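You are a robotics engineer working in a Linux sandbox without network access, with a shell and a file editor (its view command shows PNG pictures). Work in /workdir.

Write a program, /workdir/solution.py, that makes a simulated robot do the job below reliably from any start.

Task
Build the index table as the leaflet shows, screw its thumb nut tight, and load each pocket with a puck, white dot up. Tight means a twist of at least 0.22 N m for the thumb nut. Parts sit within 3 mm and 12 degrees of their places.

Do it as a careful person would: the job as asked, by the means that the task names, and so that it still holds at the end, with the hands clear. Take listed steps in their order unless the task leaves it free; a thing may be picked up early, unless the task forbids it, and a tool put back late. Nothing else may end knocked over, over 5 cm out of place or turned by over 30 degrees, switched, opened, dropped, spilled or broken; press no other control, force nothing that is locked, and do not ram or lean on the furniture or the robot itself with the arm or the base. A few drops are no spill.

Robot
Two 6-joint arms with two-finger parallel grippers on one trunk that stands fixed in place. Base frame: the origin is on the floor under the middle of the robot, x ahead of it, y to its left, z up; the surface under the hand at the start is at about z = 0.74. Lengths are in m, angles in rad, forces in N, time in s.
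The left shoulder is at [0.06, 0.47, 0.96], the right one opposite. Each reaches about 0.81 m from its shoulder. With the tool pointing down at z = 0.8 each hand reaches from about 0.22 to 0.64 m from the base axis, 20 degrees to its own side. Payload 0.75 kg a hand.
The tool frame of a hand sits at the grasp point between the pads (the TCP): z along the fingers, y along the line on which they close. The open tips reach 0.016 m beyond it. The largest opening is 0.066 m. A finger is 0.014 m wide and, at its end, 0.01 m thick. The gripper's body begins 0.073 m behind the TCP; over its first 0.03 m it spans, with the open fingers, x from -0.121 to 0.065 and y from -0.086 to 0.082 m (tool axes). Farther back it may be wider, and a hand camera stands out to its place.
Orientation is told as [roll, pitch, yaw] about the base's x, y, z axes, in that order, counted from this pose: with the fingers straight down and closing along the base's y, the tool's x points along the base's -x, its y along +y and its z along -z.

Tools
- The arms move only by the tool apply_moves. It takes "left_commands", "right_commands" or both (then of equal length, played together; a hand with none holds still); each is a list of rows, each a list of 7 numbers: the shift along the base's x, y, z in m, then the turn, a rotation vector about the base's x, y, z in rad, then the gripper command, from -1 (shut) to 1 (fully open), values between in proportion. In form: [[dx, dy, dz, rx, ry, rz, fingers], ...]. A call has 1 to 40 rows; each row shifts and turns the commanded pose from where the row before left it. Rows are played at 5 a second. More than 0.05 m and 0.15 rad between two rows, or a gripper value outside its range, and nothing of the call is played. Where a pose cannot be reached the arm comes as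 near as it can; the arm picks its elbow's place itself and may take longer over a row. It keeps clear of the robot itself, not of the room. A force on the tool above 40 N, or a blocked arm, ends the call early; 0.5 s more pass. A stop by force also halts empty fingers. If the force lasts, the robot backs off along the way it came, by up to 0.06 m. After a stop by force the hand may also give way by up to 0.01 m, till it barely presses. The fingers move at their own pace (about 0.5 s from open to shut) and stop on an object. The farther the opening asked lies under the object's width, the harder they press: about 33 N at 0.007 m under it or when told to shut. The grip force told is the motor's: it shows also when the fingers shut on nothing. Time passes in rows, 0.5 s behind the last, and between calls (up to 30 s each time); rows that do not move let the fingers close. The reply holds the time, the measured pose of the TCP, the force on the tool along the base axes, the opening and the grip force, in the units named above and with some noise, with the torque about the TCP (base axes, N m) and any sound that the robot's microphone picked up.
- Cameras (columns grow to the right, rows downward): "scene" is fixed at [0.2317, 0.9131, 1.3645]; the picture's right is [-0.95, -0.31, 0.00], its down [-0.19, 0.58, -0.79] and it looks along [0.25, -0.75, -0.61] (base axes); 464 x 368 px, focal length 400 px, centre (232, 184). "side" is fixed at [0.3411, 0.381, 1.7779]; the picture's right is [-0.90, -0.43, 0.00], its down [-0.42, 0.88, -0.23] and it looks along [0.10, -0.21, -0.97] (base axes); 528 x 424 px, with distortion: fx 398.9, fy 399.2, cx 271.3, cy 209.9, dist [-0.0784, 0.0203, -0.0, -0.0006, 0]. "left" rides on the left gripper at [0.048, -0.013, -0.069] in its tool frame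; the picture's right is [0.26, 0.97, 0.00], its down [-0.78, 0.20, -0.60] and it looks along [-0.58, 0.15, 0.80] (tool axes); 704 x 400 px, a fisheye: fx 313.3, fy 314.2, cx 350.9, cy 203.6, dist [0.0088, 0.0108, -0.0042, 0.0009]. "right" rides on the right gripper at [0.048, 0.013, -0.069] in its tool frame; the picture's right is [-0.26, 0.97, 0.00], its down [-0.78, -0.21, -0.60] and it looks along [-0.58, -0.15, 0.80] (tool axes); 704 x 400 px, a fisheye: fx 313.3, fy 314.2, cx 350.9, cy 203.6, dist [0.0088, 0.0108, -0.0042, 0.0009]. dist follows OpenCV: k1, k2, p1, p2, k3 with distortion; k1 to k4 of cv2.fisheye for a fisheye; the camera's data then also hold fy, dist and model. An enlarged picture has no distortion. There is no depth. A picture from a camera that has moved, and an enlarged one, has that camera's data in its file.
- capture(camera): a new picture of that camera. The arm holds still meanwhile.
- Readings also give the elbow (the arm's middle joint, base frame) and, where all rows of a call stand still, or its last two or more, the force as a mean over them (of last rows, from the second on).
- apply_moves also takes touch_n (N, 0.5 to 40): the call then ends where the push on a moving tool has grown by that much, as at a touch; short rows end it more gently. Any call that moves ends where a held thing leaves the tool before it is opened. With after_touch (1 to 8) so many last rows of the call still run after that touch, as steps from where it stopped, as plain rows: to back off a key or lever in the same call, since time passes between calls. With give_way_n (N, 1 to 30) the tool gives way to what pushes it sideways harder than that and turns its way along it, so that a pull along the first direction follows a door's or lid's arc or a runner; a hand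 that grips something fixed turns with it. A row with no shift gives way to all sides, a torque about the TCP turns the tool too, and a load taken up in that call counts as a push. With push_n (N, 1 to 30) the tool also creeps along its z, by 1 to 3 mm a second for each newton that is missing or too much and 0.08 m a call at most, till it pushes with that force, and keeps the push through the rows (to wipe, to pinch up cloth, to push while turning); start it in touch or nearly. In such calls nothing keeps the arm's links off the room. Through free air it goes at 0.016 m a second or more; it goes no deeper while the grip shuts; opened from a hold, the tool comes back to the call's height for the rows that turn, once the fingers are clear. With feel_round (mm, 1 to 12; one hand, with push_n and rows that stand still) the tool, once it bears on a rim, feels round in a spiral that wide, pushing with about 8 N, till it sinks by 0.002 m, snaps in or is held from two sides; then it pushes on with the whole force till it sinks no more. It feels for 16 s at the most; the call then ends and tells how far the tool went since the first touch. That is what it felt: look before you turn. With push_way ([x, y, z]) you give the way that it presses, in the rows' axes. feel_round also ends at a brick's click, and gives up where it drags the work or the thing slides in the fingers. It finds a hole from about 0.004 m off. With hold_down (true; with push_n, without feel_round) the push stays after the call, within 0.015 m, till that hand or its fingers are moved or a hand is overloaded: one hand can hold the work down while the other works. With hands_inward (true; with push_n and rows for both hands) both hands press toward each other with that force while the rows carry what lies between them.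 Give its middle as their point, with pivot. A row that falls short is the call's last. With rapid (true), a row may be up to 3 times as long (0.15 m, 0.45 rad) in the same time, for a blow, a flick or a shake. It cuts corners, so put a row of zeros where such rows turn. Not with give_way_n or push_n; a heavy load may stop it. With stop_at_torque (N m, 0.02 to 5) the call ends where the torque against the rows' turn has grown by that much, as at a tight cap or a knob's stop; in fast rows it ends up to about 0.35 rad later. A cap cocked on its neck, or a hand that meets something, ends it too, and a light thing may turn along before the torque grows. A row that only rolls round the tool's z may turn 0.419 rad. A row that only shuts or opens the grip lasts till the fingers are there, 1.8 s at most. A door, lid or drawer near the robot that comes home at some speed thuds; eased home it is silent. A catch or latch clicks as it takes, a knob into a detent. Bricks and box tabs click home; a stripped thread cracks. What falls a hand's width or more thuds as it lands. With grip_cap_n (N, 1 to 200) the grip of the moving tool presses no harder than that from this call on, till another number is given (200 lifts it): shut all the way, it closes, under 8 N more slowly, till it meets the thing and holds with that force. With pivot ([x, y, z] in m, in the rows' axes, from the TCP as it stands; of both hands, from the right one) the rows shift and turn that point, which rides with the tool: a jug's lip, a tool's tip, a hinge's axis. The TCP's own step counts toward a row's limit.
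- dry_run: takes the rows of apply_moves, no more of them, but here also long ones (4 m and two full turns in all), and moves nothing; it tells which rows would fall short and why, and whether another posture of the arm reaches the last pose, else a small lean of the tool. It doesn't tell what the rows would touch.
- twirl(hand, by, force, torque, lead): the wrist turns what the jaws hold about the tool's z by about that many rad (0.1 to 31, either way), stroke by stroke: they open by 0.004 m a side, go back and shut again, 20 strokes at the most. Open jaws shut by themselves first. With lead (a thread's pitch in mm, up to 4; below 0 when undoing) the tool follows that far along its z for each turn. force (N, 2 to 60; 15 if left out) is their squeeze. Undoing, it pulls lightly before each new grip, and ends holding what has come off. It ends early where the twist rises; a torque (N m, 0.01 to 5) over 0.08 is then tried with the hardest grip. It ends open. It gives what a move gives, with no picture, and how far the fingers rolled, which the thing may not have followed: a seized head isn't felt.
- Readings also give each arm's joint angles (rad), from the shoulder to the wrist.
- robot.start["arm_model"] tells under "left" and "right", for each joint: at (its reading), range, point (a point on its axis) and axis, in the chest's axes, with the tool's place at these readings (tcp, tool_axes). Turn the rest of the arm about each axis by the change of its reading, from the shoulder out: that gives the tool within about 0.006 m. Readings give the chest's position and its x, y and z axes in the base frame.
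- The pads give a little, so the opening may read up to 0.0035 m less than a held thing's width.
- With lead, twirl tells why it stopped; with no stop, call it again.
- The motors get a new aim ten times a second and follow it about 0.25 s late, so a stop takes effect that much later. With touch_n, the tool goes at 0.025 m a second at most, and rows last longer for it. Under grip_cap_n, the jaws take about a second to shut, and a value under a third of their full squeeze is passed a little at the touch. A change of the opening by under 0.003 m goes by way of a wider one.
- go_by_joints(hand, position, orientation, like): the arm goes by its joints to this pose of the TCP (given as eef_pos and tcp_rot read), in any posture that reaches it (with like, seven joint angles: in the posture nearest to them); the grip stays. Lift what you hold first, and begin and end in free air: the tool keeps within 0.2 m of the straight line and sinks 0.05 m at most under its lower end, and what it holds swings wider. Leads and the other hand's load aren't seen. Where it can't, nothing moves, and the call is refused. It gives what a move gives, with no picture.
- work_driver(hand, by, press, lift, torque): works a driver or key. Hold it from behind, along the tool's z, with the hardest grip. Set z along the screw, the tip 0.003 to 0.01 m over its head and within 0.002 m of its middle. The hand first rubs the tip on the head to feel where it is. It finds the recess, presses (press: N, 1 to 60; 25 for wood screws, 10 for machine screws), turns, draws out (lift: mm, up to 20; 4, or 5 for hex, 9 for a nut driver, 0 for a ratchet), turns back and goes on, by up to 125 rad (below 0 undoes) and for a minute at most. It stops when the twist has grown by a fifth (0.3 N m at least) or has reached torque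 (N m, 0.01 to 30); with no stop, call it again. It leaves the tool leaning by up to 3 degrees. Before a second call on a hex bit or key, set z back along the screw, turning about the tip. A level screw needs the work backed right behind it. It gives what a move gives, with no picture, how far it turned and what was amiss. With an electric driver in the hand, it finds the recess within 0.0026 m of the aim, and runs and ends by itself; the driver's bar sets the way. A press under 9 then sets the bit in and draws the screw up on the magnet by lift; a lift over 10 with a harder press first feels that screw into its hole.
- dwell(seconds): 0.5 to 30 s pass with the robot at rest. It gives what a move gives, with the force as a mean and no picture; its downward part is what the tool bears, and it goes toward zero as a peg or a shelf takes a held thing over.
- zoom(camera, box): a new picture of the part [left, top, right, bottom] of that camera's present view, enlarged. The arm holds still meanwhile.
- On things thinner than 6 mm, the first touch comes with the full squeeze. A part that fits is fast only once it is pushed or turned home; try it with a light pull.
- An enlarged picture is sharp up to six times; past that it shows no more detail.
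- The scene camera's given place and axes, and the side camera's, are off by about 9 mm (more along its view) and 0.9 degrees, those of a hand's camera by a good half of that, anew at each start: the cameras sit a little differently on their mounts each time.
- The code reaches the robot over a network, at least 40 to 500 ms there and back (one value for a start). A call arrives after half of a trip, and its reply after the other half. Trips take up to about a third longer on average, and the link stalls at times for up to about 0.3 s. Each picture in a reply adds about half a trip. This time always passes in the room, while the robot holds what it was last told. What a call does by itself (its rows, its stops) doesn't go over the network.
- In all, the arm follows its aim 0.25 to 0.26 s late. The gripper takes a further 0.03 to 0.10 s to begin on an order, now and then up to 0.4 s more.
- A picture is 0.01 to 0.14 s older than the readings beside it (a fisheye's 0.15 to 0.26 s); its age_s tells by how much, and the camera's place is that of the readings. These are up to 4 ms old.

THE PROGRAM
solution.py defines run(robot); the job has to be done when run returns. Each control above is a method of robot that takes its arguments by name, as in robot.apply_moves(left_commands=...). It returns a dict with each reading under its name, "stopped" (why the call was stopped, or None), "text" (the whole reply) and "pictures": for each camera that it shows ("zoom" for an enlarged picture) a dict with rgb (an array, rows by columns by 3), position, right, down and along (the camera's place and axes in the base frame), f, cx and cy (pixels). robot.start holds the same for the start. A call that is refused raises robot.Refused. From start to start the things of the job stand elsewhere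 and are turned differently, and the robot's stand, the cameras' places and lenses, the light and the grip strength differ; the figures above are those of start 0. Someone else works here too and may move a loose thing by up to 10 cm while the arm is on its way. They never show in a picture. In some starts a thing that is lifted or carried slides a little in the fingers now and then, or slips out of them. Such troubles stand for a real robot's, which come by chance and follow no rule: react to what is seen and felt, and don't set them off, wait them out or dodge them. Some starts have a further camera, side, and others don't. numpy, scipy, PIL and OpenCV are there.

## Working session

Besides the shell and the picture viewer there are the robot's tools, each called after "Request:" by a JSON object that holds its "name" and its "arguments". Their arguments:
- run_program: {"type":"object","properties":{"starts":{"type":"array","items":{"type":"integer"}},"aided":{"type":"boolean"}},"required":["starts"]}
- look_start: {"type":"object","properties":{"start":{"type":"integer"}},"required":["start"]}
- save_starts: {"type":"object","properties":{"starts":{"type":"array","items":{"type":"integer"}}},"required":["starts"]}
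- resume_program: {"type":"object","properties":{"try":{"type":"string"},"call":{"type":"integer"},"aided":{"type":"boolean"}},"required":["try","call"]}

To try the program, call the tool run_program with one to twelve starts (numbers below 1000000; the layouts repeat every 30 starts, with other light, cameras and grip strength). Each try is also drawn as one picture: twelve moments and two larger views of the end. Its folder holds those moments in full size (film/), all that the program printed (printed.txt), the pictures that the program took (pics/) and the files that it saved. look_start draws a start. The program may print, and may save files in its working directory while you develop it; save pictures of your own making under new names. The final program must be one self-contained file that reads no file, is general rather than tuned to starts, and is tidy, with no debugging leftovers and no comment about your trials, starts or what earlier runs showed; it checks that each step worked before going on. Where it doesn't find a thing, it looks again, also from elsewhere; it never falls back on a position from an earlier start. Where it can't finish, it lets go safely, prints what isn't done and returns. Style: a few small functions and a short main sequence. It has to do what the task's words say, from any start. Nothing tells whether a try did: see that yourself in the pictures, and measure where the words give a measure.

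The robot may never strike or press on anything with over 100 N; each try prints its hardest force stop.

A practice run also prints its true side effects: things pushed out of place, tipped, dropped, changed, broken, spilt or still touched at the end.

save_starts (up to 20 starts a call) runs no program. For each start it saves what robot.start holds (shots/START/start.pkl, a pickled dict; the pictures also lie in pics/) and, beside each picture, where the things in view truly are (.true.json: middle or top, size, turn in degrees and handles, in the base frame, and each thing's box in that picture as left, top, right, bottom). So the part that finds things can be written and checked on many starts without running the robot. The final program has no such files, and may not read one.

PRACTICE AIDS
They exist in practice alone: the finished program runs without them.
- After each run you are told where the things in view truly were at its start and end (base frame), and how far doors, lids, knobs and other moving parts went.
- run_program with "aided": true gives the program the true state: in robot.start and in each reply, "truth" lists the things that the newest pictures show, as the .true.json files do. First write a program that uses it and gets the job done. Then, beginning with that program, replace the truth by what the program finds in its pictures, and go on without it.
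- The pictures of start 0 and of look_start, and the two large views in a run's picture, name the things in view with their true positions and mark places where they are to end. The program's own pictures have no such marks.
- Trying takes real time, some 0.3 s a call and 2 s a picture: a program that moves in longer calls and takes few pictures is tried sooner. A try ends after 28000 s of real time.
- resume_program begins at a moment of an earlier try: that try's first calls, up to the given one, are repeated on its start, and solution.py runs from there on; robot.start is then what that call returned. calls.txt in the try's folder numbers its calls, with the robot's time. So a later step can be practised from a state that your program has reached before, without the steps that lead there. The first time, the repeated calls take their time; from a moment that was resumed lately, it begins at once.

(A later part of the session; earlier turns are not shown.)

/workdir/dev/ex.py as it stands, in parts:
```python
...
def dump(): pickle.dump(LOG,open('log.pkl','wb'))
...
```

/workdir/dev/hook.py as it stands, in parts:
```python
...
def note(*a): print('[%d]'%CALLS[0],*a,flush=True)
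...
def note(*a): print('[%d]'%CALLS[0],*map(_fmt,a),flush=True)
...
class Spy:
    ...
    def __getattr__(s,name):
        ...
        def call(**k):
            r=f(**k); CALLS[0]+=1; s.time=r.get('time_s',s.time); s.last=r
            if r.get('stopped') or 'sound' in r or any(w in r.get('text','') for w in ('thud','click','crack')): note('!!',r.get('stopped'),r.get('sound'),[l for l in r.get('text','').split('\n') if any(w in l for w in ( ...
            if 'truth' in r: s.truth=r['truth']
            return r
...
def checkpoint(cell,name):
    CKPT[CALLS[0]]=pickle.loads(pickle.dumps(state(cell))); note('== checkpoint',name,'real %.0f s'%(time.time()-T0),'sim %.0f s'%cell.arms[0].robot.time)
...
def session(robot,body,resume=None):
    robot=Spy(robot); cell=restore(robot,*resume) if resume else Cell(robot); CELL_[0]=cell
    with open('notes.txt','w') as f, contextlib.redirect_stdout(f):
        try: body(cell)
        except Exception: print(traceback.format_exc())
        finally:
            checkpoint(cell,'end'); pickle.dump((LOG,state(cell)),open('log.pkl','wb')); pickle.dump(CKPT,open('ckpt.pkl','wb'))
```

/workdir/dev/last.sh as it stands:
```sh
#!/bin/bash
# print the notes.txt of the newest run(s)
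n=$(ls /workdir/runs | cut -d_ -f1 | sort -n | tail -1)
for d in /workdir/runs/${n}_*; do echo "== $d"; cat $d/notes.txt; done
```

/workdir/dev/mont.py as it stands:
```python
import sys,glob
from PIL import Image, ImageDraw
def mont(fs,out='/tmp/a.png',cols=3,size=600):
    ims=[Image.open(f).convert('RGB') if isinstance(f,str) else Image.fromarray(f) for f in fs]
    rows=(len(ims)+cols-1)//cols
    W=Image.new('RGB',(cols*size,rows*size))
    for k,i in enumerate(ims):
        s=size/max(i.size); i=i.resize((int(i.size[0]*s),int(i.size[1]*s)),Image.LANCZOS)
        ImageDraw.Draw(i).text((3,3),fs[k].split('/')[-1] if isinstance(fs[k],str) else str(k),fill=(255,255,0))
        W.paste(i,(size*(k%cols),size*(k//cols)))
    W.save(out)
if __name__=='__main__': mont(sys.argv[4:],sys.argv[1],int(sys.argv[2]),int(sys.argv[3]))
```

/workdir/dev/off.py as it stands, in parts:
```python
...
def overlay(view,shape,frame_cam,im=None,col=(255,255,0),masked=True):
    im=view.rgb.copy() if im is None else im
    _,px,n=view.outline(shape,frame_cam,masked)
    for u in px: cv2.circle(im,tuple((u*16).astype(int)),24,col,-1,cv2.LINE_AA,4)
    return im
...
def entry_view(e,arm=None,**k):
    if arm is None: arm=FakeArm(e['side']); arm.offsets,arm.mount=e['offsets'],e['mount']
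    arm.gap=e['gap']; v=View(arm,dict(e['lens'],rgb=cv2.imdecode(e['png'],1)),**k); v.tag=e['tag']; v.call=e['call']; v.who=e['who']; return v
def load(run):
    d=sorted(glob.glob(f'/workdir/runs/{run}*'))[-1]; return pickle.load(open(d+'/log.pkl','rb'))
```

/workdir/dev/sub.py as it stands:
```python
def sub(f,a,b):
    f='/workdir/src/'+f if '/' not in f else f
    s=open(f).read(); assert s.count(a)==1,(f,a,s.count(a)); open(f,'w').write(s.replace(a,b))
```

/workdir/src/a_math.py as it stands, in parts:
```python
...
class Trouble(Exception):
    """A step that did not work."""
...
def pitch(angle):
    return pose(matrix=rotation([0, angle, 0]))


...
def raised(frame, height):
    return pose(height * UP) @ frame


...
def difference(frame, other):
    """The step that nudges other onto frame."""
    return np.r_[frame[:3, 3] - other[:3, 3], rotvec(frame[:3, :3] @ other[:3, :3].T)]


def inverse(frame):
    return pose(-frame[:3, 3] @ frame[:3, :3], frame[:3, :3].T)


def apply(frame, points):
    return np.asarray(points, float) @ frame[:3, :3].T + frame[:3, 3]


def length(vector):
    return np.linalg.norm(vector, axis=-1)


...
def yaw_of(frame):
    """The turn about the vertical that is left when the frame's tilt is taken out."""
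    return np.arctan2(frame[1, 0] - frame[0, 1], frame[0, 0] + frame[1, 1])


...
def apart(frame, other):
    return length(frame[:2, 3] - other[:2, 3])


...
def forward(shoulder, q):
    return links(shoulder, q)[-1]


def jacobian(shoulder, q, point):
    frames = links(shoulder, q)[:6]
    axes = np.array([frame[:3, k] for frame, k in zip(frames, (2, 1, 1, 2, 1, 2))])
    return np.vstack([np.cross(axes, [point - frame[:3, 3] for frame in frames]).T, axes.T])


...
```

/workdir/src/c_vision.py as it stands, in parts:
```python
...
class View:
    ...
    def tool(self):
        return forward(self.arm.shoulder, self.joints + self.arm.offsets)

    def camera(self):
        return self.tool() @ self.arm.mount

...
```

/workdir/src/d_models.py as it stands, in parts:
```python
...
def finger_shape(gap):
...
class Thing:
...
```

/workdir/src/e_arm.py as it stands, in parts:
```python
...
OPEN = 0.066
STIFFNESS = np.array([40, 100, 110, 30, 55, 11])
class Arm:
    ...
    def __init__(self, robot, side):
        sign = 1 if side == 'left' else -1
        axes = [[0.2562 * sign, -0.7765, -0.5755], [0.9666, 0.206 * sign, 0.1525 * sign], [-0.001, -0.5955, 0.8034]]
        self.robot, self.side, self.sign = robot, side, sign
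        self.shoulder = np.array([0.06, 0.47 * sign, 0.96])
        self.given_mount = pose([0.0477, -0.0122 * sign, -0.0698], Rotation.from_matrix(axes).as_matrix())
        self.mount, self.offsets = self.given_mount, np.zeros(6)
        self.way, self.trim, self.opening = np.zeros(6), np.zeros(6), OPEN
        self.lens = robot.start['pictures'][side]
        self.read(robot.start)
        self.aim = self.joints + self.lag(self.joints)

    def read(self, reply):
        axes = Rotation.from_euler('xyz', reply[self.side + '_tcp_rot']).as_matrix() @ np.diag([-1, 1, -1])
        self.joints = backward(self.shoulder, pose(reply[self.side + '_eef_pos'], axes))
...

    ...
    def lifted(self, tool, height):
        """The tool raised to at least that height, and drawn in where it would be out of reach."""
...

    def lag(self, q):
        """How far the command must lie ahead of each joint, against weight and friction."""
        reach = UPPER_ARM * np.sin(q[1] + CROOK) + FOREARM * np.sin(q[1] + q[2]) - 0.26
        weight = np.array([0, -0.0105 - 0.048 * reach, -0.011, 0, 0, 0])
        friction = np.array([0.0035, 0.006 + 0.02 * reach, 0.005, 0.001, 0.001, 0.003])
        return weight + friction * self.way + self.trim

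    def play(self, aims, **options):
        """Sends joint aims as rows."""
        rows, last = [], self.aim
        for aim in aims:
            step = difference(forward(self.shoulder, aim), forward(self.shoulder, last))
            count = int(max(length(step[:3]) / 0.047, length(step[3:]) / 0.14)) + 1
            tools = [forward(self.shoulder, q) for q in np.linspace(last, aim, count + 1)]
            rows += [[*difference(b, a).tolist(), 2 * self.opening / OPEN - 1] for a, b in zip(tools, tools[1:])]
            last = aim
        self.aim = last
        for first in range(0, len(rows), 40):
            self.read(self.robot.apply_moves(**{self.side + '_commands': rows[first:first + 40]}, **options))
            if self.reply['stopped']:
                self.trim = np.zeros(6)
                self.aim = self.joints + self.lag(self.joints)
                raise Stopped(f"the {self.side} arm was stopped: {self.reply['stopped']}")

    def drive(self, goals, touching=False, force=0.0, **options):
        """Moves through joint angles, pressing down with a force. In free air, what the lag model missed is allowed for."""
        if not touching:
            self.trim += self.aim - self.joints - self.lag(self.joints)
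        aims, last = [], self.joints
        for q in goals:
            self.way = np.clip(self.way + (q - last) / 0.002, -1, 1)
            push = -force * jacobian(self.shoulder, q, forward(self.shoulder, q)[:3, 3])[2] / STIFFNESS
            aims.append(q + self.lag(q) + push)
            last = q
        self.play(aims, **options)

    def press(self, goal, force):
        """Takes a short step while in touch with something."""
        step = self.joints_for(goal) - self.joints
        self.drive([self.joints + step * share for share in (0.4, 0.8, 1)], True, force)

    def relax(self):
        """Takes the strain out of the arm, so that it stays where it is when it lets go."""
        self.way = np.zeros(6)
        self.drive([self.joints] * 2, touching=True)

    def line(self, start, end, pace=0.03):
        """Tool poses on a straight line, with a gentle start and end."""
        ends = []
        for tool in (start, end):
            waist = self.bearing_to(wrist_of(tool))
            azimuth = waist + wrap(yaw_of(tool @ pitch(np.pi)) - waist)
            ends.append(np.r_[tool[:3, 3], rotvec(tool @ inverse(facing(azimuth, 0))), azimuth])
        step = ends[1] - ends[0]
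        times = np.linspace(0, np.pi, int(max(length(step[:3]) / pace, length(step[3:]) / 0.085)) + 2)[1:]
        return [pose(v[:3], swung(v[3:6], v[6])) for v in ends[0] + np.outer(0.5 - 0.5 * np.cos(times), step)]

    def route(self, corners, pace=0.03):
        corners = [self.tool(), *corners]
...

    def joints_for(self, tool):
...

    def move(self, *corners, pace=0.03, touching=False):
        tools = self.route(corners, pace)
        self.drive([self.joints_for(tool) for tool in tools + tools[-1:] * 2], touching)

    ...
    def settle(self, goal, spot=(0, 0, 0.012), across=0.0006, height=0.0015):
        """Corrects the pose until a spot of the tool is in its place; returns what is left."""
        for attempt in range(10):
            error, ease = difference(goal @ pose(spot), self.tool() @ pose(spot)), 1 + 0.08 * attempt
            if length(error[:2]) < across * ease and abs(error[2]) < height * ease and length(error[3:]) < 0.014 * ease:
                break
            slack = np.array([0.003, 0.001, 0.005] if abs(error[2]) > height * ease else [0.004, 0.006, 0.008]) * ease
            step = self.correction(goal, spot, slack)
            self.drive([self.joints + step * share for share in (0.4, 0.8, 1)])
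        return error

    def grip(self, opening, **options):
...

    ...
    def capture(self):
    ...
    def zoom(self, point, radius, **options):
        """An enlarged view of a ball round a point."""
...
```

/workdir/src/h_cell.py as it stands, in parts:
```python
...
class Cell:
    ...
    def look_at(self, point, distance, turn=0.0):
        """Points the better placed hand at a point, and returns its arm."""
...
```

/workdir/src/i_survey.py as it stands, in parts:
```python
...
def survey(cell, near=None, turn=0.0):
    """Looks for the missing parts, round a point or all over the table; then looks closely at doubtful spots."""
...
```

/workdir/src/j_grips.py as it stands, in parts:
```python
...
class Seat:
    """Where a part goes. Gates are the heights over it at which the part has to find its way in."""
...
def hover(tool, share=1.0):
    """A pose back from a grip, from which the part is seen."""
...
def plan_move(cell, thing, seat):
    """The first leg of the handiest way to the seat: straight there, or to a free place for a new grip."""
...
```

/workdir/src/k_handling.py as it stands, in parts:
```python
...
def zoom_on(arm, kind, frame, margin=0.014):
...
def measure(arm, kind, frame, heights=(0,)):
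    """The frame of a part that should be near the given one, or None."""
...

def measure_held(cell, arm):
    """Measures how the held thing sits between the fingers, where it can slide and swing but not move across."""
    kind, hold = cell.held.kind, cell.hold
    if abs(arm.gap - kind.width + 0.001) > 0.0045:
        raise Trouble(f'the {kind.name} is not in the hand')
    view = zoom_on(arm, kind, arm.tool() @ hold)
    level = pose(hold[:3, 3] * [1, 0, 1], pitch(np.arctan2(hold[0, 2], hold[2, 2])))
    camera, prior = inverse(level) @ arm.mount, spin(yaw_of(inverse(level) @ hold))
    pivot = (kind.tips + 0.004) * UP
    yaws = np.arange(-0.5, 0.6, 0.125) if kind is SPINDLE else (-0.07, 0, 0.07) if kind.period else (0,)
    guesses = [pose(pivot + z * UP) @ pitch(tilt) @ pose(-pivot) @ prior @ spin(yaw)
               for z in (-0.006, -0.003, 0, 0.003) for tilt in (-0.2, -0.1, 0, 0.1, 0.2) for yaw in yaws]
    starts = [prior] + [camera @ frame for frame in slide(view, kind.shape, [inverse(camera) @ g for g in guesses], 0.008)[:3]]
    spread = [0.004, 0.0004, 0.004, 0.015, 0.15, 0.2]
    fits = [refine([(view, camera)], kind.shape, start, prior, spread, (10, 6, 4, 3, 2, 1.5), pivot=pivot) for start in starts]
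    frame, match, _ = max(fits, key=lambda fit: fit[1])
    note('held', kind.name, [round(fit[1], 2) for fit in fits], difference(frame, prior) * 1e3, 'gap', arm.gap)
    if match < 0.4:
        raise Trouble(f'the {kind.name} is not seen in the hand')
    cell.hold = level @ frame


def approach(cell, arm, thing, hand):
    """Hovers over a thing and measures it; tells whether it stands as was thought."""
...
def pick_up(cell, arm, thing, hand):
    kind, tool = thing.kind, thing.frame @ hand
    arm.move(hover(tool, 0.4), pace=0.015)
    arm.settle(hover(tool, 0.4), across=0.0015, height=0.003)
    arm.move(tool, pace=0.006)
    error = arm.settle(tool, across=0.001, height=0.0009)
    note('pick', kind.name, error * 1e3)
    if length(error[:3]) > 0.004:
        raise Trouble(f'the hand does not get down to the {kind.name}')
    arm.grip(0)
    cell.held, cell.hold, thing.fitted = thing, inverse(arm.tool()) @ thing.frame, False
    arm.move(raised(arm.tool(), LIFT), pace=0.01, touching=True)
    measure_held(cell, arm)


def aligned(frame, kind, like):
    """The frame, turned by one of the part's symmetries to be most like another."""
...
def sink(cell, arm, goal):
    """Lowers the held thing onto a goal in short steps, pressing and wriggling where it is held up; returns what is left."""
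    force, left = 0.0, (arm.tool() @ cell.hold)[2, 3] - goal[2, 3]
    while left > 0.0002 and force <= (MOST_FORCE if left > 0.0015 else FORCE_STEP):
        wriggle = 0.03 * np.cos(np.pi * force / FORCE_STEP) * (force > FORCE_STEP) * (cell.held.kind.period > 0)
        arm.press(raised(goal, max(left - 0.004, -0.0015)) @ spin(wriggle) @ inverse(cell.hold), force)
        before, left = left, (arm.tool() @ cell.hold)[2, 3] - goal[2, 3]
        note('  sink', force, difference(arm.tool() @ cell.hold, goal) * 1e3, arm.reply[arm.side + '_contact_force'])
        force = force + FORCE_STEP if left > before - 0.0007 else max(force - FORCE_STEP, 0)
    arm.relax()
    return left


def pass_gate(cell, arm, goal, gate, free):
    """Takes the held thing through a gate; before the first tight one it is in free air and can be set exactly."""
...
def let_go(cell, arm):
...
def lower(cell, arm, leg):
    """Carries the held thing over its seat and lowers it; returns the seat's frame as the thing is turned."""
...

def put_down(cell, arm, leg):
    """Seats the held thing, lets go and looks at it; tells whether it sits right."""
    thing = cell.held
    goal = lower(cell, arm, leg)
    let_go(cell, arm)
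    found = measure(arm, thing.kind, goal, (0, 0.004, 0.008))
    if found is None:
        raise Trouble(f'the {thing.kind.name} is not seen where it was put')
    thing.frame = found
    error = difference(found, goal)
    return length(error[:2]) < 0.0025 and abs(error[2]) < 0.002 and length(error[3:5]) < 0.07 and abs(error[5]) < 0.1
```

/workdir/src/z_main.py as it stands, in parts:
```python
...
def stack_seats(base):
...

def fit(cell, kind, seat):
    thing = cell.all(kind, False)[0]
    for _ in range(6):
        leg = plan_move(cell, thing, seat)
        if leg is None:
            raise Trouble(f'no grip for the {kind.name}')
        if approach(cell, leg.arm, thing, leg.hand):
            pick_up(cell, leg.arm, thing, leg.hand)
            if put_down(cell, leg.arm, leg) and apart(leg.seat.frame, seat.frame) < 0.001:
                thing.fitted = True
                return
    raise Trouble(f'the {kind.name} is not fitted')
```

```bash
cd /workdir; dev/last.sh
```

```text
== /workdir/runs/012_start6
[52] calibrated [1.2000 1.8000 0.9000 1.2000 0.8000 1.6000 1.6000 1.5000 2.0000 1.5000 1.4000 1.0000 1.4000 1.4000 1.7000 1.7000 1.1000 0.9000 1.4000]
[52] == checkpoint calibrated real 159 s sim 131 s
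[56] inspect drive crank 0.88 [0.3901 -0.0065 0.7417] 0.01
[57] inspect geneva cross 0.9 [0.3827 0.1594 0.7389] 0.01
[58] inspect clamp washer 0.79 [0.2798 0.0088 0.7416] 0.0
[59] inspect ball bearing 0.79 [0.6033 0.2811 0.7411] 0.0
[60] inspect work puck 0.84 [0.3500 0.3132 0.7406] 0.0
[61] inspect thumb nut 0.76 [0.3047 0.2440 0.7374] 0.0
[62] inspect thumb nut 0.27 [0.4552 0.2481 0.7379] 0.0
[63] inspect spacer sleeve 0.42 [0.5466 0.2496 0.7396] 0.38
[64] board 0.73 [0.4932 -0.0050 0.7404] -1.6638350482615576
[67] inspect spacer sleeve 0.36 [0.4997 0.1189 0.7426] 0.0
[68] inspect spacer sleeve 0.62 [0.4938 -0.0073 0.7534] 0.01
[71] inspect work puck 0.69 [0.4692 0.4075 0.7421] 0.0
[72] inspect spacer sleeve 0.79 [0.2663 0.1769 0.7395] 0.0
[73] inspect spacer sleeve 0.31 [0.4613 0.2441 0.7393] 0.0
[78] inspect work puck 0.76 [0.3441 0.4903 0.7419] 0.0
[79] inspect thumb nut 0.3 [0.2910 0.3767 0.7529] 0.0
[80] inspect work puck 0.82 [0.4690 0.4118 0.7402] 0.0
[81] inspect thumb nut 0.43 [0.6036 0.2803 0.7273] 0.01
[85] inspect index disc 0.93 [0.4509 0.6203 0.7415] 0.0
[86] inspect thumb nut 0.02 [0.6570 0.7920 0.7409] 0.0
[87] inspect spacer sleeve 0.06 [0.6105 0.7997 0.7408] 0.0
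[90] inspect work puck 0 [0.5011 -0.0591 0.7400] 0.0
[94] inspect work puck 0.8 [0.2788 0.3731 0.7419] 0.0
[94] == checkpoint surveyed real 322 s sim 231 s
[94] plan ball bearing left cost 0.46 0.46 lean 0.0 [0.4581 0.3114 0.7700]
[98] measure ball bearing 0.8 [-3.3 1.0 -2.5 1.4 -1.8 0.1]
[105] pick ball bearing [-0.2 -1.2 -0.7 1.4 2.3 -0.5]
Traceback (most recent call last):
  File "<string>", line 51, in session
  File "solution.py", line 6, in body
    fit(cell,kind,seat); checkpoint(cell,kind.name)
    ~~~^^^^^^^^^^^^^^^^
  File "/workdir/src/z_main.py", line 23, in fit
    pick_up(cell, leg.arm, thing, leg.hand)
    ~~~~~~~^^^^^^^^^^^^^^^^^^^^^^^^^^^^^^^^
  File "/workdir/src/k_handling.py", line 71, in pick_up
    measure_held(cell, arm)
    ~~~~~~~~~~~~^^^^^^^^^^^
  File "/workdir/src/k_handling.py", line 27, in measure_held
    raise Trouble(f'the {kind.name} is not in the hand')
<run_path>.Trouble: the ball bearing is not in the hand

[107] == checkpoint end real 354 s sim 266 s
```

```bash
cd /workdir; tail -14 runs/012_start6/calls.txt | cut -c1-400; cat > /tmp/t.py <<'E'
exec(open('/workdir/dev/off.py').read())
LOG,X=load('012')
e=LOG[-1]; v=entry_view(e)
print(X['arms'][0]['gap'],X['arms'][0]['opening'])
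for a in X['arms']: print(a['offsets']*1e3, difference(a['mount'],a['given_mount'])*1e3)
th=[t for t in X['things'] if t[0]=='ball bearing'][0]
ims=[overlay(v,BEARING.shape,inverse(v.camera())@th[1])]
import glob
ims+=sorted(glob.glob('/workdir/runs/012_start6/film/*'))[-3:]
mont(ims,cols=2,size=600)
E
python3 /tmp/t.py; ls runs/012_start6/film
```

```text
94 233.2 s zoom
95 246.5 s apply_moves
96 248.6 s apply_moves
97 250.0 s apply_moves
98 250.4 s zoom
99 253.2 s apply_moves
100 254.7 s apply_moves
101 257.0 s apply_moves
102 258.5 s apply_moves
103 259.9 s apply_moves
104 261.4 s apply_moves
105 262.8 s apply_moves
106 264.2 s apply_moves
107 266.3 s apply_moves
0.0001 0
[-18.412    9.0229  -9.454   21.7135 -11.2507 -85.0965] [-6.9199 -1.4303  4.3841 -0.7482  3.3215 -1.7412]
[-14.7043  -4.5547   0.7426  21.4261  21.2453 -84.3062] [-3.0001 -2.3026  3.7388 -4.5039 -6.3414 -2.3056]
00_0s.png
01_20s.png
02_32s.png
03_52s.png
04_71s.png
05_94s.png
06_107s.png
07_140s.png
08_170s.png
09_203s.png
10_226s.png
11_266s.png
```

View /tmp/a.png

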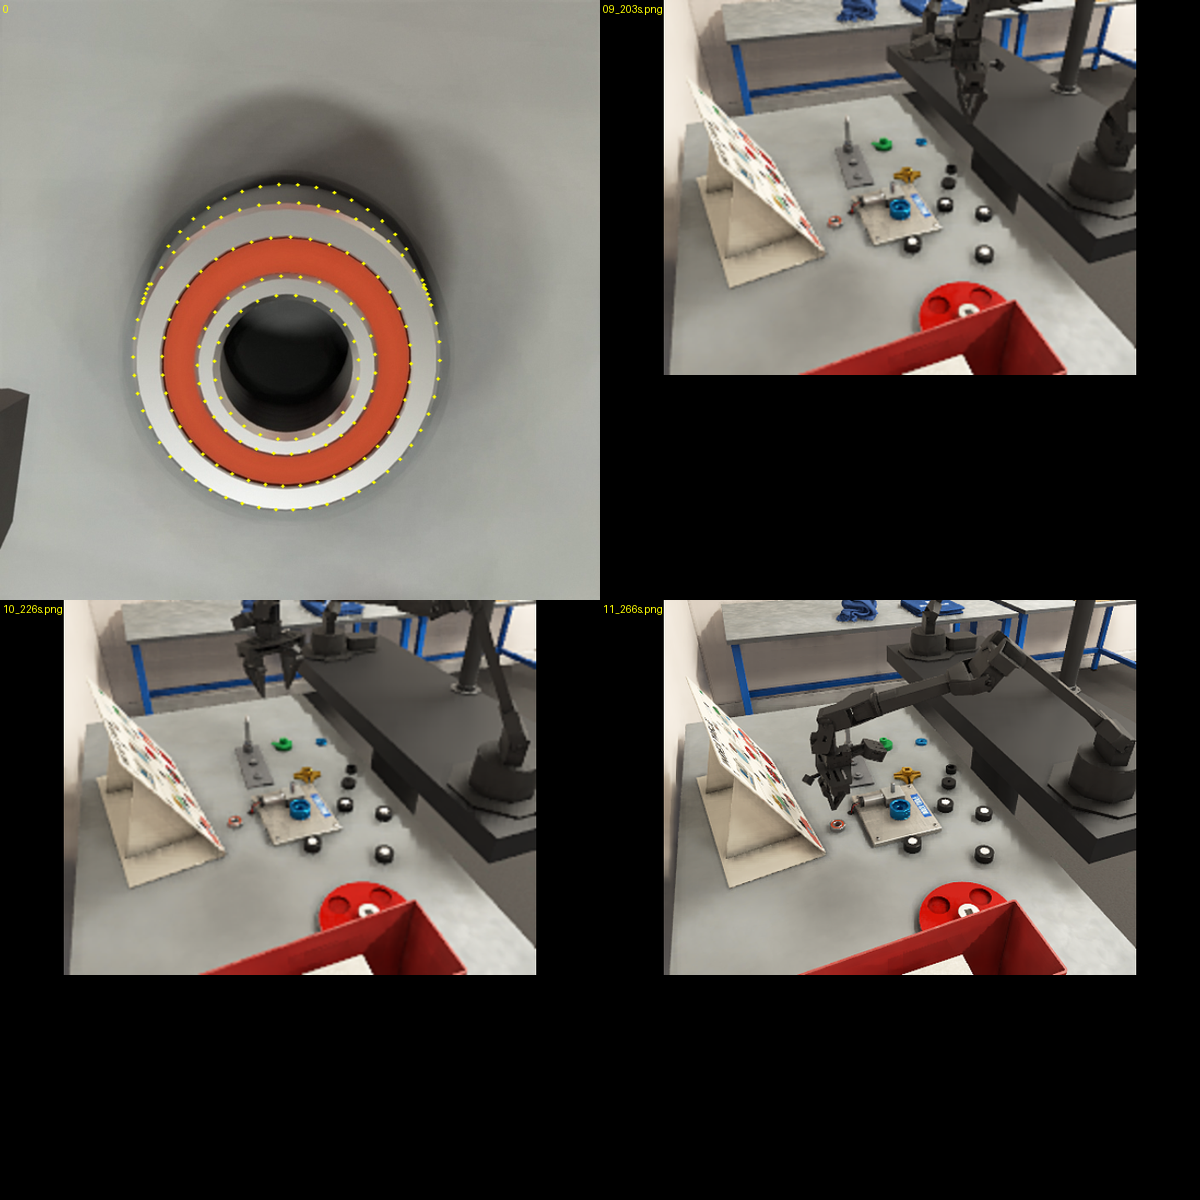

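```bash
cd /workdir; cat > solution.py <<'E'
exec(open('/workdir/dev/hook.py').read())
def body(cell):
    kind,seat=stack_seats(cell.base)[0]; thing=cell.all(kind)[0]
    leg=plan_move(cell,thing,seat); arm=leg.arm
    approach(cell,arm,thing,leg.hand); tool=thing.frame@leg.hand
    note('hand',leg.hand[:3,3],yaw_of(tool@pitch(np.pi)))
    arm.move(hover(tool, 0.4), pace=0.015)
    arm.settle(hover(tool, 0.4), across=0.0015, height=0.003)
    arm.move(tool, pace=0.006)
    note(arm.settle(tool, across=0.001, height=0.0009)*1e3)
    checkpoint(cell,'before')
    zoom_on(arm,kind,thing.frame,0.02); arm.robot.zoom(camera='scene',box=[140,170,220,250])
    for o in (0.038,0.033,0.028,0.02,0):
        arm.grip(o); note(o,arm.gap,arm.reply['left_grip_force'],difference(arm.tool(),tool)*1e3); zoom_on(arm,kind,thing.frame,0.02)
def run(robot): session(robot,body,('012',94))
E
```

```text
(no output)
```

Request:
{"name": "resume_program", "arguments": {"try": "012_start6", "call": 94}}

```text
start 6: the program ran to its end; ended at 265 s after 24 calls; force stops 0; side effects: ix bearing is still touched; picture: runs/013_start6/film.png
truly, at the start (base frame, m): ball bearing middle [0.598, 0.287, 0.745], turned 69.0 degrees; spindle middle [0.492, -0.002, 0.803], turned -94.0 degrees; geneva cross middle [0.379, 0.16, 0.751], turned -101.0 degrees; drive crank middle [0.394, -0.01, 0.753], turned -52.0 degrees; spacer sleeve middle [0.263, 0.179, 0.748], turned -127.0 degrees; index disc middle [0.444, 0.625, 0.754], turned 174.0 degrees; clamp washer middle [0.278, 0.01, 0.744], turned -109.0 degrees; work puck middle [0.339, 0.493, 0.749], turned 22.0 degrees; work puck middle [0.465, 0.416, 0.749], turned 6.0 degrees; work puck middle [0.344, 0.316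, 0.749], turned 118.0 degrees; work puck middle [0.275, 0.375, 0.749], turned -58.0 degrees; thumb nut middle [0.3, 0.242, 0.75], turned -38.0 degrees; peg board middle [0.497, 0.066, 0.754], turned -94.0 degrees
truly, at the end (base frame, m): ball bearing middle [0.598, 0.287, 0.747], turned 69.0 degrees; spindle middle [0.492, -0.002, 0.803], turned -94.0 degrees; geneva cross middle [0.379, 0.16, 0.751], turned -101.0 degrees; drive crank middle [0.394, -0.01, 0.753], turned -52.0 degrees; spacer sleeve middle [0.263, 0.179, 0.748], turned -127.0 degrees; index disc middle [0.444, 0.625, 0.754], turned 174.0 degrees; clamp washer middle [0.278, 0.01, 0.744], turned -109.0 degrees; work puck middle [0.339, 0.493, 0.749], turned 22.0 degrees; work puck middle [0.465, 0.416, 0.749], turned 6.0 degrees; work puck middle [0.344, 0.316, 0.749], turned 118.0 degrees; work puck middle [0.275, 0.375, 0.749], turned -58.0 degrees; thumb nut middle [0.3, 0.242, 0.75], turned -38.0 degrees; leaflet middle [0.764, 0.184, 0.873], turned -82.0 degrees; peg board middle [0.497, 0.066, 0.754], turned -94.0 degrees
```

```bash
cd /workdir; dev/last.sh; cat > /tmp/t.py <<'E'
exec(open('/workdir/dev/off.py').read())
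LOG,X=load('013')
th=[t for t in X['things'] if t[0]=='ball bearing'][0]
ims=[]
for e in LOG[1:]:
    v=entry_view(e); im=overlay(v,BEARING.shape,inverse(v.camera())@th[1]); ims.append(overlay(v,finger_shape(v.gap),inverse(v.arm.mount),im,(0,255,255),False))
mont(ims,cols=3,size=480)
E
python3 /tmp/t.py; ls runs/013_start6/pics
```

```text
== /workdir/runs/013_start6
[94] plan ball bearing left cost 0.46 0.46 lean 0.0 [0.4581 0.3114 0.7700]
[99] measure ball bearing 0.8 [-3.1 0.8 -2.5 1.1 -1.3 0.1]
[99] hand [-0.0030 0.0000 0.0196] -3.1415014908891323
[103] [0.2 -0.1 0.4 -5.0 -2.1 0.3]
[103] == checkpoint before real 184 s sim 252 s
[107] 0.038 0.0381 0.2 [1.4 -0.2 1.2 2.4 -4.7 -0.3]
[110] 0.033 0.0343 4.9 [1.6 -0.1 1.8 2.6 -2.7 -0.2]
[112] 0.028 0.0339 28.1 [1.7 -0.0 2.3 2.6 -2.7 -0.2]
[114] 0.02 0.0339 27.3 [1.7 0.2 2.8 2.4 -4.7 -0.3]
[117] 0 0.0339 27.6 [2.0 0.1 3.3 2.5 -4.7 -0.2]
[118] == checkpoint end real 215 s sim 264 s
122_zoom.json
122_zoom.png
127_zoom.json
127_zoom.png
128_zoom.json
128_zoom.png
133_zoom.json
133_zoom.png
135_zoom.json
135_zoom.png
136_zoom.json
136_zoom.png
138_zoom.json
138_zoom.png
139_zoom.json
139_zoom.png
141_zoom.json
141_zoom.png
143_zoom.json
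143_zoom.png
145_zoom.json
145_zoom.png
146_zoom.json
146_zoom.png
148_zoom.json
148_zoom.png
```

View /tmp/a.png

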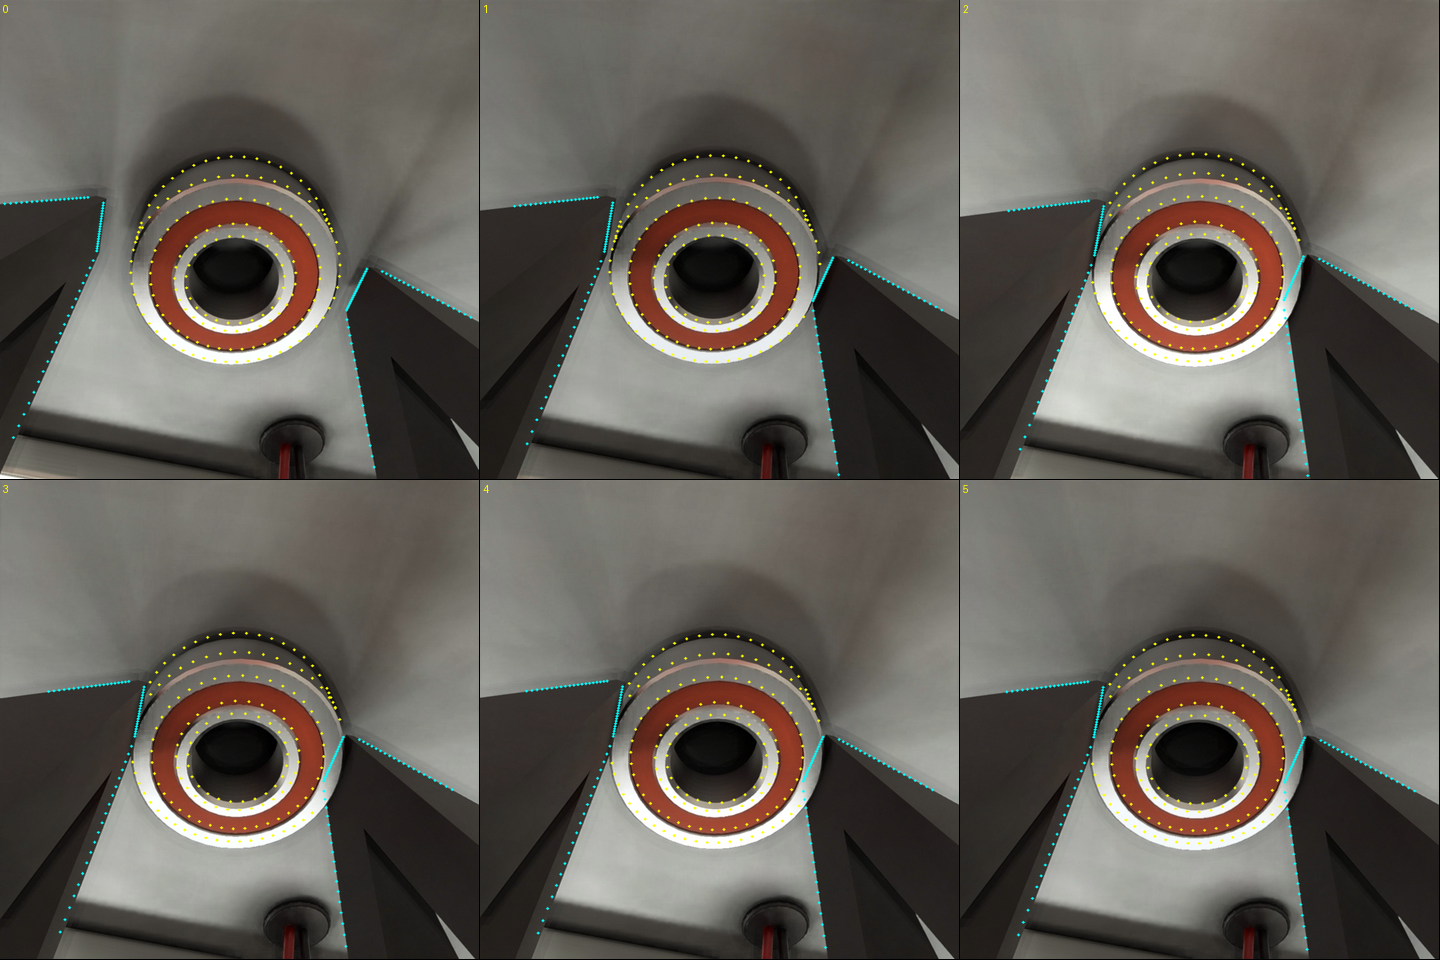

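```bash
cd /workdir; cat > solution.py <<'E'
exec(open('/workdir/dev/hook.py').read())
def body(cell):
    kind=BEARING; thing=cell.all(kind)[0]; arm=cell.arms[0]; r=arm.robot; arm.read(r.start)
    note(r.start['text'])
    note(arm.tool()[:3,3])
    zoom_on(arm,kind,thing.frame,0.02); note(arm.tool()[:3,3])
    arm.read(r.apply_moves(left_commands=[[0]*6+[-1]]*2)); note(arm.reply['text'],arm.tool()[:3,3])
    zoom_on(arm,kind,thing.frame,0.02); note(arm.tool()[:3,3])
    for k in range(4):
        arm.read(r.dwell(seconds=2)); note(arm.tool()[:3,3],arm.gap)
def run(robot): session(robot,body,('012',94))
E
```

```text
(no output)
```

Request:
{"name": "resume_program", "arguments": {"try": "012_start6", "call": 105}}

```text
start 6: the program ran to its end; ended at 272 s after 9 calls; force stops 0; side effects: ix bearing is still touched; picture: runs/014_start6/film.png
truly, at the start (base frame, m): ball bearing middle [0.598, 0.287, 0.745], turned 69.0 degrees; spindle middle [0.492, -0.002, 0.803], turned -94.0 degrees; geneva cross middle [0.379, 0.16, 0.751], turned -101.0 degrees; drive crank middle [0.394, -0.01, 0.753], turned -52.0 degrees; spacer sleeve middle [0.263, 0.179, 0.748], turned -127.0 degrees; index disc middle [0.444, 0.625, 0.754], turned 174.0 degrees; clamp washer middle [0.278, 0.01, 0.744], turned -109.0 degrees; work puck middle [0.339, 0.493, 0.749], turned 22.0 degrees; work puck middle [0.465, 0.416, 0.749], turned 6.0 degrees; work puck middle [0.344, 0.316, 0.749], turned 118.0 degrees; work puck middle [0.275, 0.375, 0.749], turned -58.0 degrees; thumb nut middle [0.3, 0.242, 0.75], turned -38.0 degrees; peg board middle [0.497, 0.066, 0.754], turned -94.0 degrees
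truly, at the end (base frame, m): ball bearing middle [0.598, 0.288, 0.747], turned 69.0 degrees; spindle middle [0.492, -0.002, 0.803], turned -94.0 degrees; geneva cross middle [0.379, 0.16, 0.751], turned -101.0 degrees; drive crank middle [0.394, -0.01, 0.753], turned -52.0 degrees; spacer sleeve middle [0.263, 0.179, 0.748], turned -127.0 degrees; index disc middle [0.444, 0.625, 0.754], turned 174.0 degrees; clamp washer middle [0.278, 0.01, 0.744], turned -109.0 degrees; work puck middle [0.339, 0.493, 0.749], turned 22.0 degrees; work puck middle [0.465, 0.416, 0.749], turned 6.0 degrees; work puck middle [0.344, 0.316, 0.749], turned 118.0 degrees; work puck middle [0.275, 0.375, 0.749], turned -58.0 degrees; thumb nut middle [0.3, 0.242, 0.75], turned -38.0 degrees; leaflet middle [0.764, 0.184, 0.873], turned -82.0 degrees; peg board middle [0.497, 0.066, 0.754], turned -94.0 degrees
```

```bash
cd /workdir; dev/last.sh; cat > /tmp/t.py <<'E'
exec(open('/workdir/dev/off.py').read())
LOG,X=load('014')
ims=[]
for e in LOG:
    v=entry_view(e); ims.append(overlay(v,finger_shape(v.gap),inverse(v.arm.mount),None,(0,255,255),False))
mont(ims,cols=2,size=520)
E
python3 /tmp/t.py
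```

```text
== /workdir/runs/014_start6
[94] time_s: 256.4
left_eef_pos: [0.5957, 0.2898, 0.7609]
left_tcp_rot: [0.018, -0.016, 3.082]
left_contact_force: [12.4, -3.0, -4.7]
left_wrist_torque: [0.06, 0.05, -0.06]
left_finger_gap: 0.047
left_grip_force: 0.1
left_joint angles: [0.318, 1.018, 0.0, 0.916, 0.021, 1.218, -2.892]
left_elbow: [0.3336, 0.3847, 1.0659]
right_eef_pos: [0.2763, -0.5222, 1.0681]
right_tcp_rot: [-0.025, -0.024, -0.074]
right_contact_force: [0.2, 0.0, -0.8]
right_wrist_torque: [0.02, 0.0, -0.03]
right_finger_gap: 0.0662
right_grip_force: 0.1
right_joint angles: [-0.218, -0.469, 0.0, 1.997, -0.021, 1.588, -0.145]
right_elbow: [-0.0234, -0.4511, 1.2544]
left joints allow a turn about the tool's z of: [0.175, -5.934]
chest position: [-0.0001, -0.0, 0.9599]
chest axes: [[1.0, 0.0, 0.0], [0.0, 1.0, 0.0], [0.0, 0.0, 1.0]]
[94] [0.5968 0.2827 0.7584]
[96] [0.5977 0.2830 0.7587]
[97] time_s: 259.0
left_eef_pos: [0.5956, 0.2899, 0.7613]
left_tcp_rot: [0.018, -0.014, 3.082]
left_contact_force: [12.4, -4.4, 0.2]
left_mean force: [11.78, -4.29, -0.82]
left_wrist_torque: [0.08, 0.07, 0.05]
left_finger_gap: 0.0339
left_grip_force: 28.7
left_joint angles: [0.318, 1.016, 0.0, 0.916, 0.021, 1.218, -2.892]
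left_elbow: [0.3336, 0.3847, 1.0659]
right_eef_pos: [0.2763, -0.5223, 1.0681]
right_tcp_rot: [-0.025, -0.024, -0.074]
right_contact_force: [0.0, -0.5, -0.2]
right_mean force: [-0.3, 0.52, 0.01]
right_wrist_torque: [0.01, -0.02, 0.0]
right_finger_gap: 0.0662
right_grip_force: 0.1
right_joint angles: [-0.218, -0.469, 0.0, 1.997, -0.021, 1.588, -0.145]
right_elbow: [-0.0234, -0.4511, 1.2544]
left joints allow a turn about the tool's z of: [0.175, -5.934]
chest position: [-0.0001, -0.0, 0.9599]
chest axes: [[1.0, 0.0, 0.0], [0.0, 1.0, 0.0], [0.0, 0.0, 1.0]] [0.5967 0.2828 0.7588]
[99] [0.5973 0.2832 0.7592]
[100] [0.5968 0.2830 0.7595] 0.0339
[101] [0.5968 0.2832 0.7599] 0.0339
[102] [0.5969 0.2833 0.7603] 0.0339
[103] [0.5969 0.2834 0.7607] 0.0339
[103] == checkpoint end real 42 s sim 272 s
```

View /tmp/a.png

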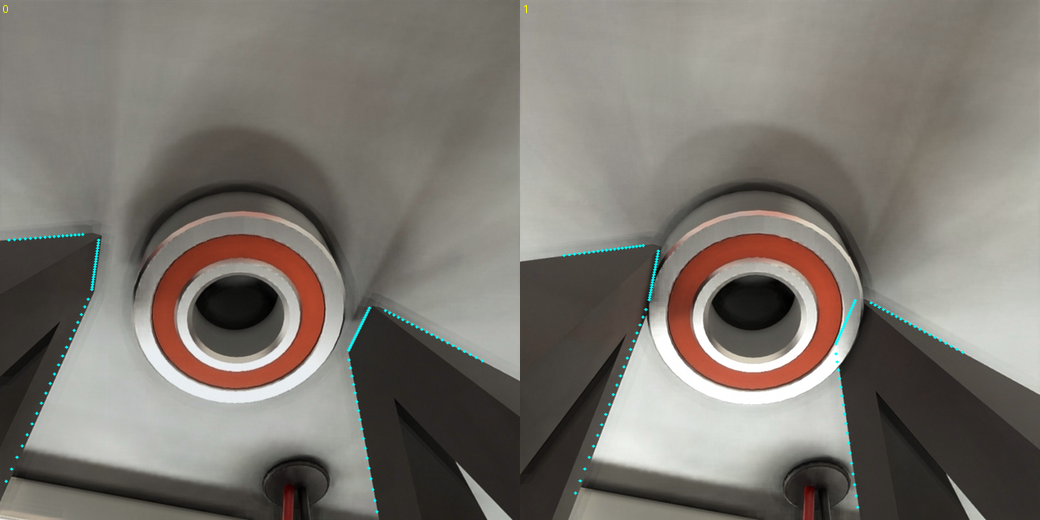

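```bash
cd /workdir; cat > solution.py <<'E'
exec(open('/workdir/dev/hook.py').read())
def body(cell):
    kind=BEARING; thing=cell.all(kind)[0]; arm=cell.arms[0]; r=arm.robot; arm.read(r.start)
    note(r.start['text'][:260])
    arm.opening=0; arm.way=np.array([0,-1,0,0,0,0.]); arm.trim*=0; arm.aim=arm.joints+arm.lag(arm.joints)
    arm.move(raised(arm.tool(), LIFT), pace=0.01, touching=True)
    note(arm.reply['text'][:400], arm.tool()[:3,3])
    arm.capture()
def run(robot): session(robot,body,('012',94))
E
```

```text
(no output)
```

Request:
{"name": "resume_program", "arguments": {"try": "012_start6", "call": 106}}

```text
start 6: the program ran to its end; ended at 261 s after 2 calls; force stops 0; side effects: ix bearing is still touched; picture: runs/015_start6/film.png
truly, at the start (base frame, m): ball bearing middle [0.598, 0.287, 0.745], turned 69.0 degrees; spindle middle [0.492, -0.002, 0.803], turned -94.0 degrees; geneva cross middle [0.379, 0.16, 0.751], turned -101.0 degrees; drive crank middle [0.394, -0.01, 0.753], turned -52.0 degrees; spacer sleeve middle [0.263, 0.179, 0.748], turned -127.0 degrees; index disc middle [0.444, 0.625, 0.754], turned 174.0 degrees; clamp washer middle [0.278, 0.01, 0.744], turned -109.0 degrees; work puck middle [0.339, 0.493, 0.749], turned 22.0 degrees; work puck middle [0.465, 0.416, 0.749], turned 6.0 degrees; work puck middle [0.344, 0.316, 0.749], turned 118.0 degrees; work puck middle [0.275, 0.375, 0.749], turned -58.0 degrees; thumb nut middle [0.3, 0.242, 0.75], turned -38.0 degrees; peg board middle [0.497, 0.066, 0.754], turned -94.0 degrees
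truly, at the end (base frame, m): ball bearing middle [0.596, 0.288, 0.779], turned 69.0 degrees; spindle middle [0.492, -0.002, 0.803], turned -94.0 degrees; geneva cross middle [0.379, 0.16, 0.751], turned -101.0 degrees; drive crank middle [0.394, -0.01, 0.753], turned -52.0 degrees; spacer sleeve middle [0.263, 0.179, 0.748], turned -127.0 degrees; index disc middle [0.444, 0.625, 0.754], turned 174.0 degrees; clamp washer middle [0.278, 0.01, 0.744], turned -109.0 degrees; work puck middle [0.339, 0.493, 0.749], turned 22.0 degrees; work puck middle [0.465, 0.416, 0.749], turned 6.0 degrees; work puck middle [0.344, 0.316, 0.749], turned 118.0 degrees; work puck middle [0.275, 0.375, 0.749], turned -58.0 degrees; thumb nut middle [0.3, 0.242, 0.75], turned -38.0 degrees; leaflet middle [0.764, 0.184, 0.873], turned -82.0 degrees; peg board middle [0.497, 0.066, 0.754], turned -94.0 degrees
```

```bash
cd /workdir; dev/last.sh; cat runs/012_start6/printed.txt; sed -n 95,107p runs/012_start6/calls.txt; tail -5 runs/015_start6/calls.txt
```

```text
== /workdir/runs/015_start6
[94] time_s: 257.9
left_eef_pos: [0.5956, 0.2899, 0.7611]
left_tcp_rot: [0.018, -0.016, 3.082]
left_contact_force: [11.5, -2.9, -1.1]
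left_mean force: [12.29, -4.38, -0.74]
left_wrist_torque: [0.03, 0.06, 0.08]
left_finger_gap: 0.0343
left_grip_force: 28.8
left_joi
[95] time_s: 259.9
left_eef_pos: [0.5937, 0.2906, 0.7945]
left_tcp_rot: [0.015, -0.026, 3.081]
left_contact_force: [4.7, -0.6, -4.2]
left_mean force: [2.26, -1.19, -3.9]
left_wrist_torque: [-0.03, -0.05, 0.03]
left_finger_gap: 0.0343
left_grip_force: 29.6
left_joint angles: [0.318, 0.963, 0.0, 0.908, 0.023, 1.292, -2.892]
left_elbow: [0.3269, 0.3839, 1.0815]
right_eef_pos: [0.2761, -0.5224, 1.0679]
rig [0.5949 0.2836 0.7920]
[96] == checkpoint end real 7 s sim 260 s
95 246.5 s apply_moves
96 248.6 s apply_moves
97 250.0 s apply_moves
98 250.4 s zoom
99 253.2 s apply_moves
100 254.7 s apply_moves
101 257.0 s apply_moves
102 258.5 s apply_moves
103 259.9 s apply_moves
104 261.4 s apply_moves
105 262.8 s apply_moves
106 264.2 s apply_moves
107 266.3 s apply_moves
104 261.4 s apply_moves
105 256.4 s apply_moves
106 257.9 s apply_moves
107 259.9 s apply_moves
108 260.3 s capture
```

```bash
cd /workdir; python3 - <<'E'
exec(open('/workdir/dev/sub.py').read())
s=open('src/e_arm.py').read()
a=s.index('    def lag(self'); b=s.index('    def play(')
s=s[:a]+'''    def lag(self, q, way=0):
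        """How far the command must lie ahead of each joint, against weight and, on its way, against friction."""
        reach = UPPER_ARM * np.sin(q[1] + CROOK) + FOREARM * np.sin(q[1] + q[2]) - 0.26
        weight = np.array([0, -0.0105 - 0.048 * reach, -0.011, 0, 0, 0])
        friction = np.array([0.0035, 0.006 + 0.02 * reach, 0.005, 0.001, 0.001, 0.003])
        return weight + friction * way + self.trim

'''+s[b:]
a=s.index('    def drive(self'); b=s.index('    def line(')
s=s[:a]+'''    def drive(self, goals, touching=False, force=0.0, **options):
        """Moves through joint angles, pressing down with a force. In free air, what the lag model missed is allowed for."""
        if not touching:
            self.trim += self.aim - self.joints - self.lag(self.joints)
        aims, last, way = [], self.joints, 0
        for q in goals + goals[-1:] * 2:
            way = np.clip(way + (q - last) / 0.002, -1, 1)
            push = -force * jacobian(self.shoulder, q, forward(self.shoulder, q)[:3, 3])[2] / STIFFNESS
            aims.append(q + self.lag(q, way) + push)
            last = q
        self.play(aims + [last + self.lag(last) + push], **options)

    def press(self, goal, force):
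        """Takes a short step while in touch with something."""
        step = self.joints_for(goal) - self.joints
        self.drive([self.joints + step / 2, self.joints + step], True, force)

    def relax(self):
        """Takes the strain out of the arm, so that it stays where it is when it lets go."""
        self.play([self.joints + self.lag(self.joints)])

'''+s[b:]
open('src/e_arm.py','w').write(s)
sub('e_arm.py','self.way, self.trim, self.opening = np.zeros(6), np.zeros(6), OPEN','self.trim, self.opening = np.zeros(6), OPEN')
sub('e_arm.py','''        tools = self.route(corners, pace)
        self.drive([self.joints_for(tool) for tool in tools + tools[-1:] * 2], touching)''','''        self.drive([self.joints_for(tool) for tool in self.route(corners, pace)], touching)''')
sub('e_arm.py','''            self.drive([self.joints + step * share for share in (0.4, 0.8, 1)])''','''            self.drive([self.joints + step / 2, self.joints + step])''')
sub('k_handling.py','''    arm.relax()
    return left
''','''    arm.relax()
    if left > 0.0015:
        measure_held(cell, arm)
    return (arm.tool() @ cell.hold)[2, 3] - goal[2, 3]
''')
sub('k_handling.py','''    if abs(arm.gap - kind.width + 0.001) > 0.0045:
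''','''    if not holding(arm, kind):
''')
sub('k_handling.py','''def measure_held(''','''def holding(arm, kind):
    return arm.opening == 0 and abs(arm.gap - kind.width) < 0.0045


def measure_held(''')
sub('k_handling.py','''    arm.grip(0)
    cell.held''','''    arm.grip(0)
    if not holding(arm, kind):
        raise Trouble(f'the {kind.name} was not gripped')
    cell.held''')
s=open('src/k_handling.py').read()
s=s[:s.index('def put_down')]+'''def put_down(cell, arm, leg):
    """Seats the held thing, lets go and measures where it is."""
    thing = cell.held
    goal = lower(cell, arm, leg)
    let_go(cell, arm)
    found = measure(arm, thing.kind, goal, (0, 0.004, 0.008))
    if found is None:
        raise Trouble(f'the {thing.kind.name} is not seen where it was put')
    thing.frame = found


def sits(thing, seat):
    error = difference(thing.frame, aligned(seat.frame, thing.kind, thing.frame))
    return length(error[:2]) < 0.0025 and abs(error[2]) < 0.002 and length(error[3:5]) < 0.07 and abs(error[5]) < 0.1


def recover(cell, thing, leg):
    """After a mishap: puts back what the hand still holds, or else frees the hand and looks for the thing."""
    arm, kind = leg.arm, thing.kind
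    if cell.held and holding(arm, kind):
        socketed = kind is SPINDLE and thing.frame[2, 3] > TABLE + 0.004
        try:
            return put_down(cell, arm, Leg(0, arm, leg.hand, Seat(thing.frame, (0.024 * socketed,))))
        except Trouble as trouble:
            print(trouble)
    cell.held = None
    cell.things.remove(thing)
    near = arm.tool()[:3, 3]
    arm.grip(kind.width + PLAY)
    arm.move(arm.lifted(arm.tool(), max(near[2] + 0.02, TABLE + 0.1)), pace=0.015, touching=True)
    if length(near[:2] - leg.seat.frame[:2, 3]) < 0.04:
        heights = np.arange(0, leg.seat.gates[0] + 0.005, 0.005)
        found = measure(cell.look_at(apply(leg.seat.frame, heights[-1] / 2 * UP), 0.11), kind, leg.seat.frame, heights)
        if found is not None:
            return cell.things.append(Thing(kind, found))
    survey(cell, near)


def move_thing(cell, thing, leg):
    """Tries one leg. Afterwards the hand is empty, and the thing's frame is where it was last seen."""
    try:
        if approach(cell, leg.arm, thing, leg.hand):
            pick_up(cell, leg.arm, thing, leg.hand)
            put_down(cell, leg.arm, leg)
    except Trouble as trouble:
        print(trouble)
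        recover(cell, thing, leg)
'''
open('src/k_handling.py','w').write(s)
s=open('src/z_main.py').read()
s=s[:s.index('def fit(')]+'''def find(cell, kind, seat):
    """The loose part of a kind that is nearest to its seat."""
    for turn in (0, 0.3, -0.3):
        if not cell.all(kind, False):
            survey(cell, turn=turn)
    if not cell.all(kind, False):
        raise Trouble(f'no {kind.name} was found')
    return min(cell.all(kind, False), key=lambda thing: apart(thing.frame, seat.frame))


def fit(cell, kind, seat):
    for _ in range(9):
        thing = find(cell, kind, seat)
        if sits(thing, seat):
            thing.fitted = True
            return
        leg = plan_move(cell, thing, seat)
        if leg is None:
            raise Trouble(f'no grip for the {kind.name}')
        move_thing(cell, thing, leg)
    raise Trouble(f'the {kind.name} is not fitted')
'''
open('src/z_main.py','w').write(s)
sub('/workdir/dev/hook.py',"""            if 'truth' in r""","""            if 'left_finger_gap' in r: REPLIES.append((CALLS[0],name,{a:b for a,b in r.items() if a not in('pictures','text','truth')},{a:b for a,b in k.items()}))
            if 'truth' in r""")
sub('/workdir/dev/hook.py',"LOG=[];","LOG=[]; REPLIES=[];")
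sub('/workdir/dev/hook.py',"pickle.dump(CKPT,","pickle.dump(REPLIES,open('replies.pkl','wb')); pickle.dump(CKPT,")
E
cat > solution.py <<'E'
exec(open('/workdir/dev/hook.py').read())
def body(cell):
    for a in cell.arms: a.trim=a.aim-a.joints-a.lag(a.joints)+a.trim
    for kind,seat in stack_seats(cell.base):
        fit(cell,kind,seat); checkpoint(cell,kind.name)
def run(robot): session(robot,body,('012',94))
E
```

```text
(no output)
```

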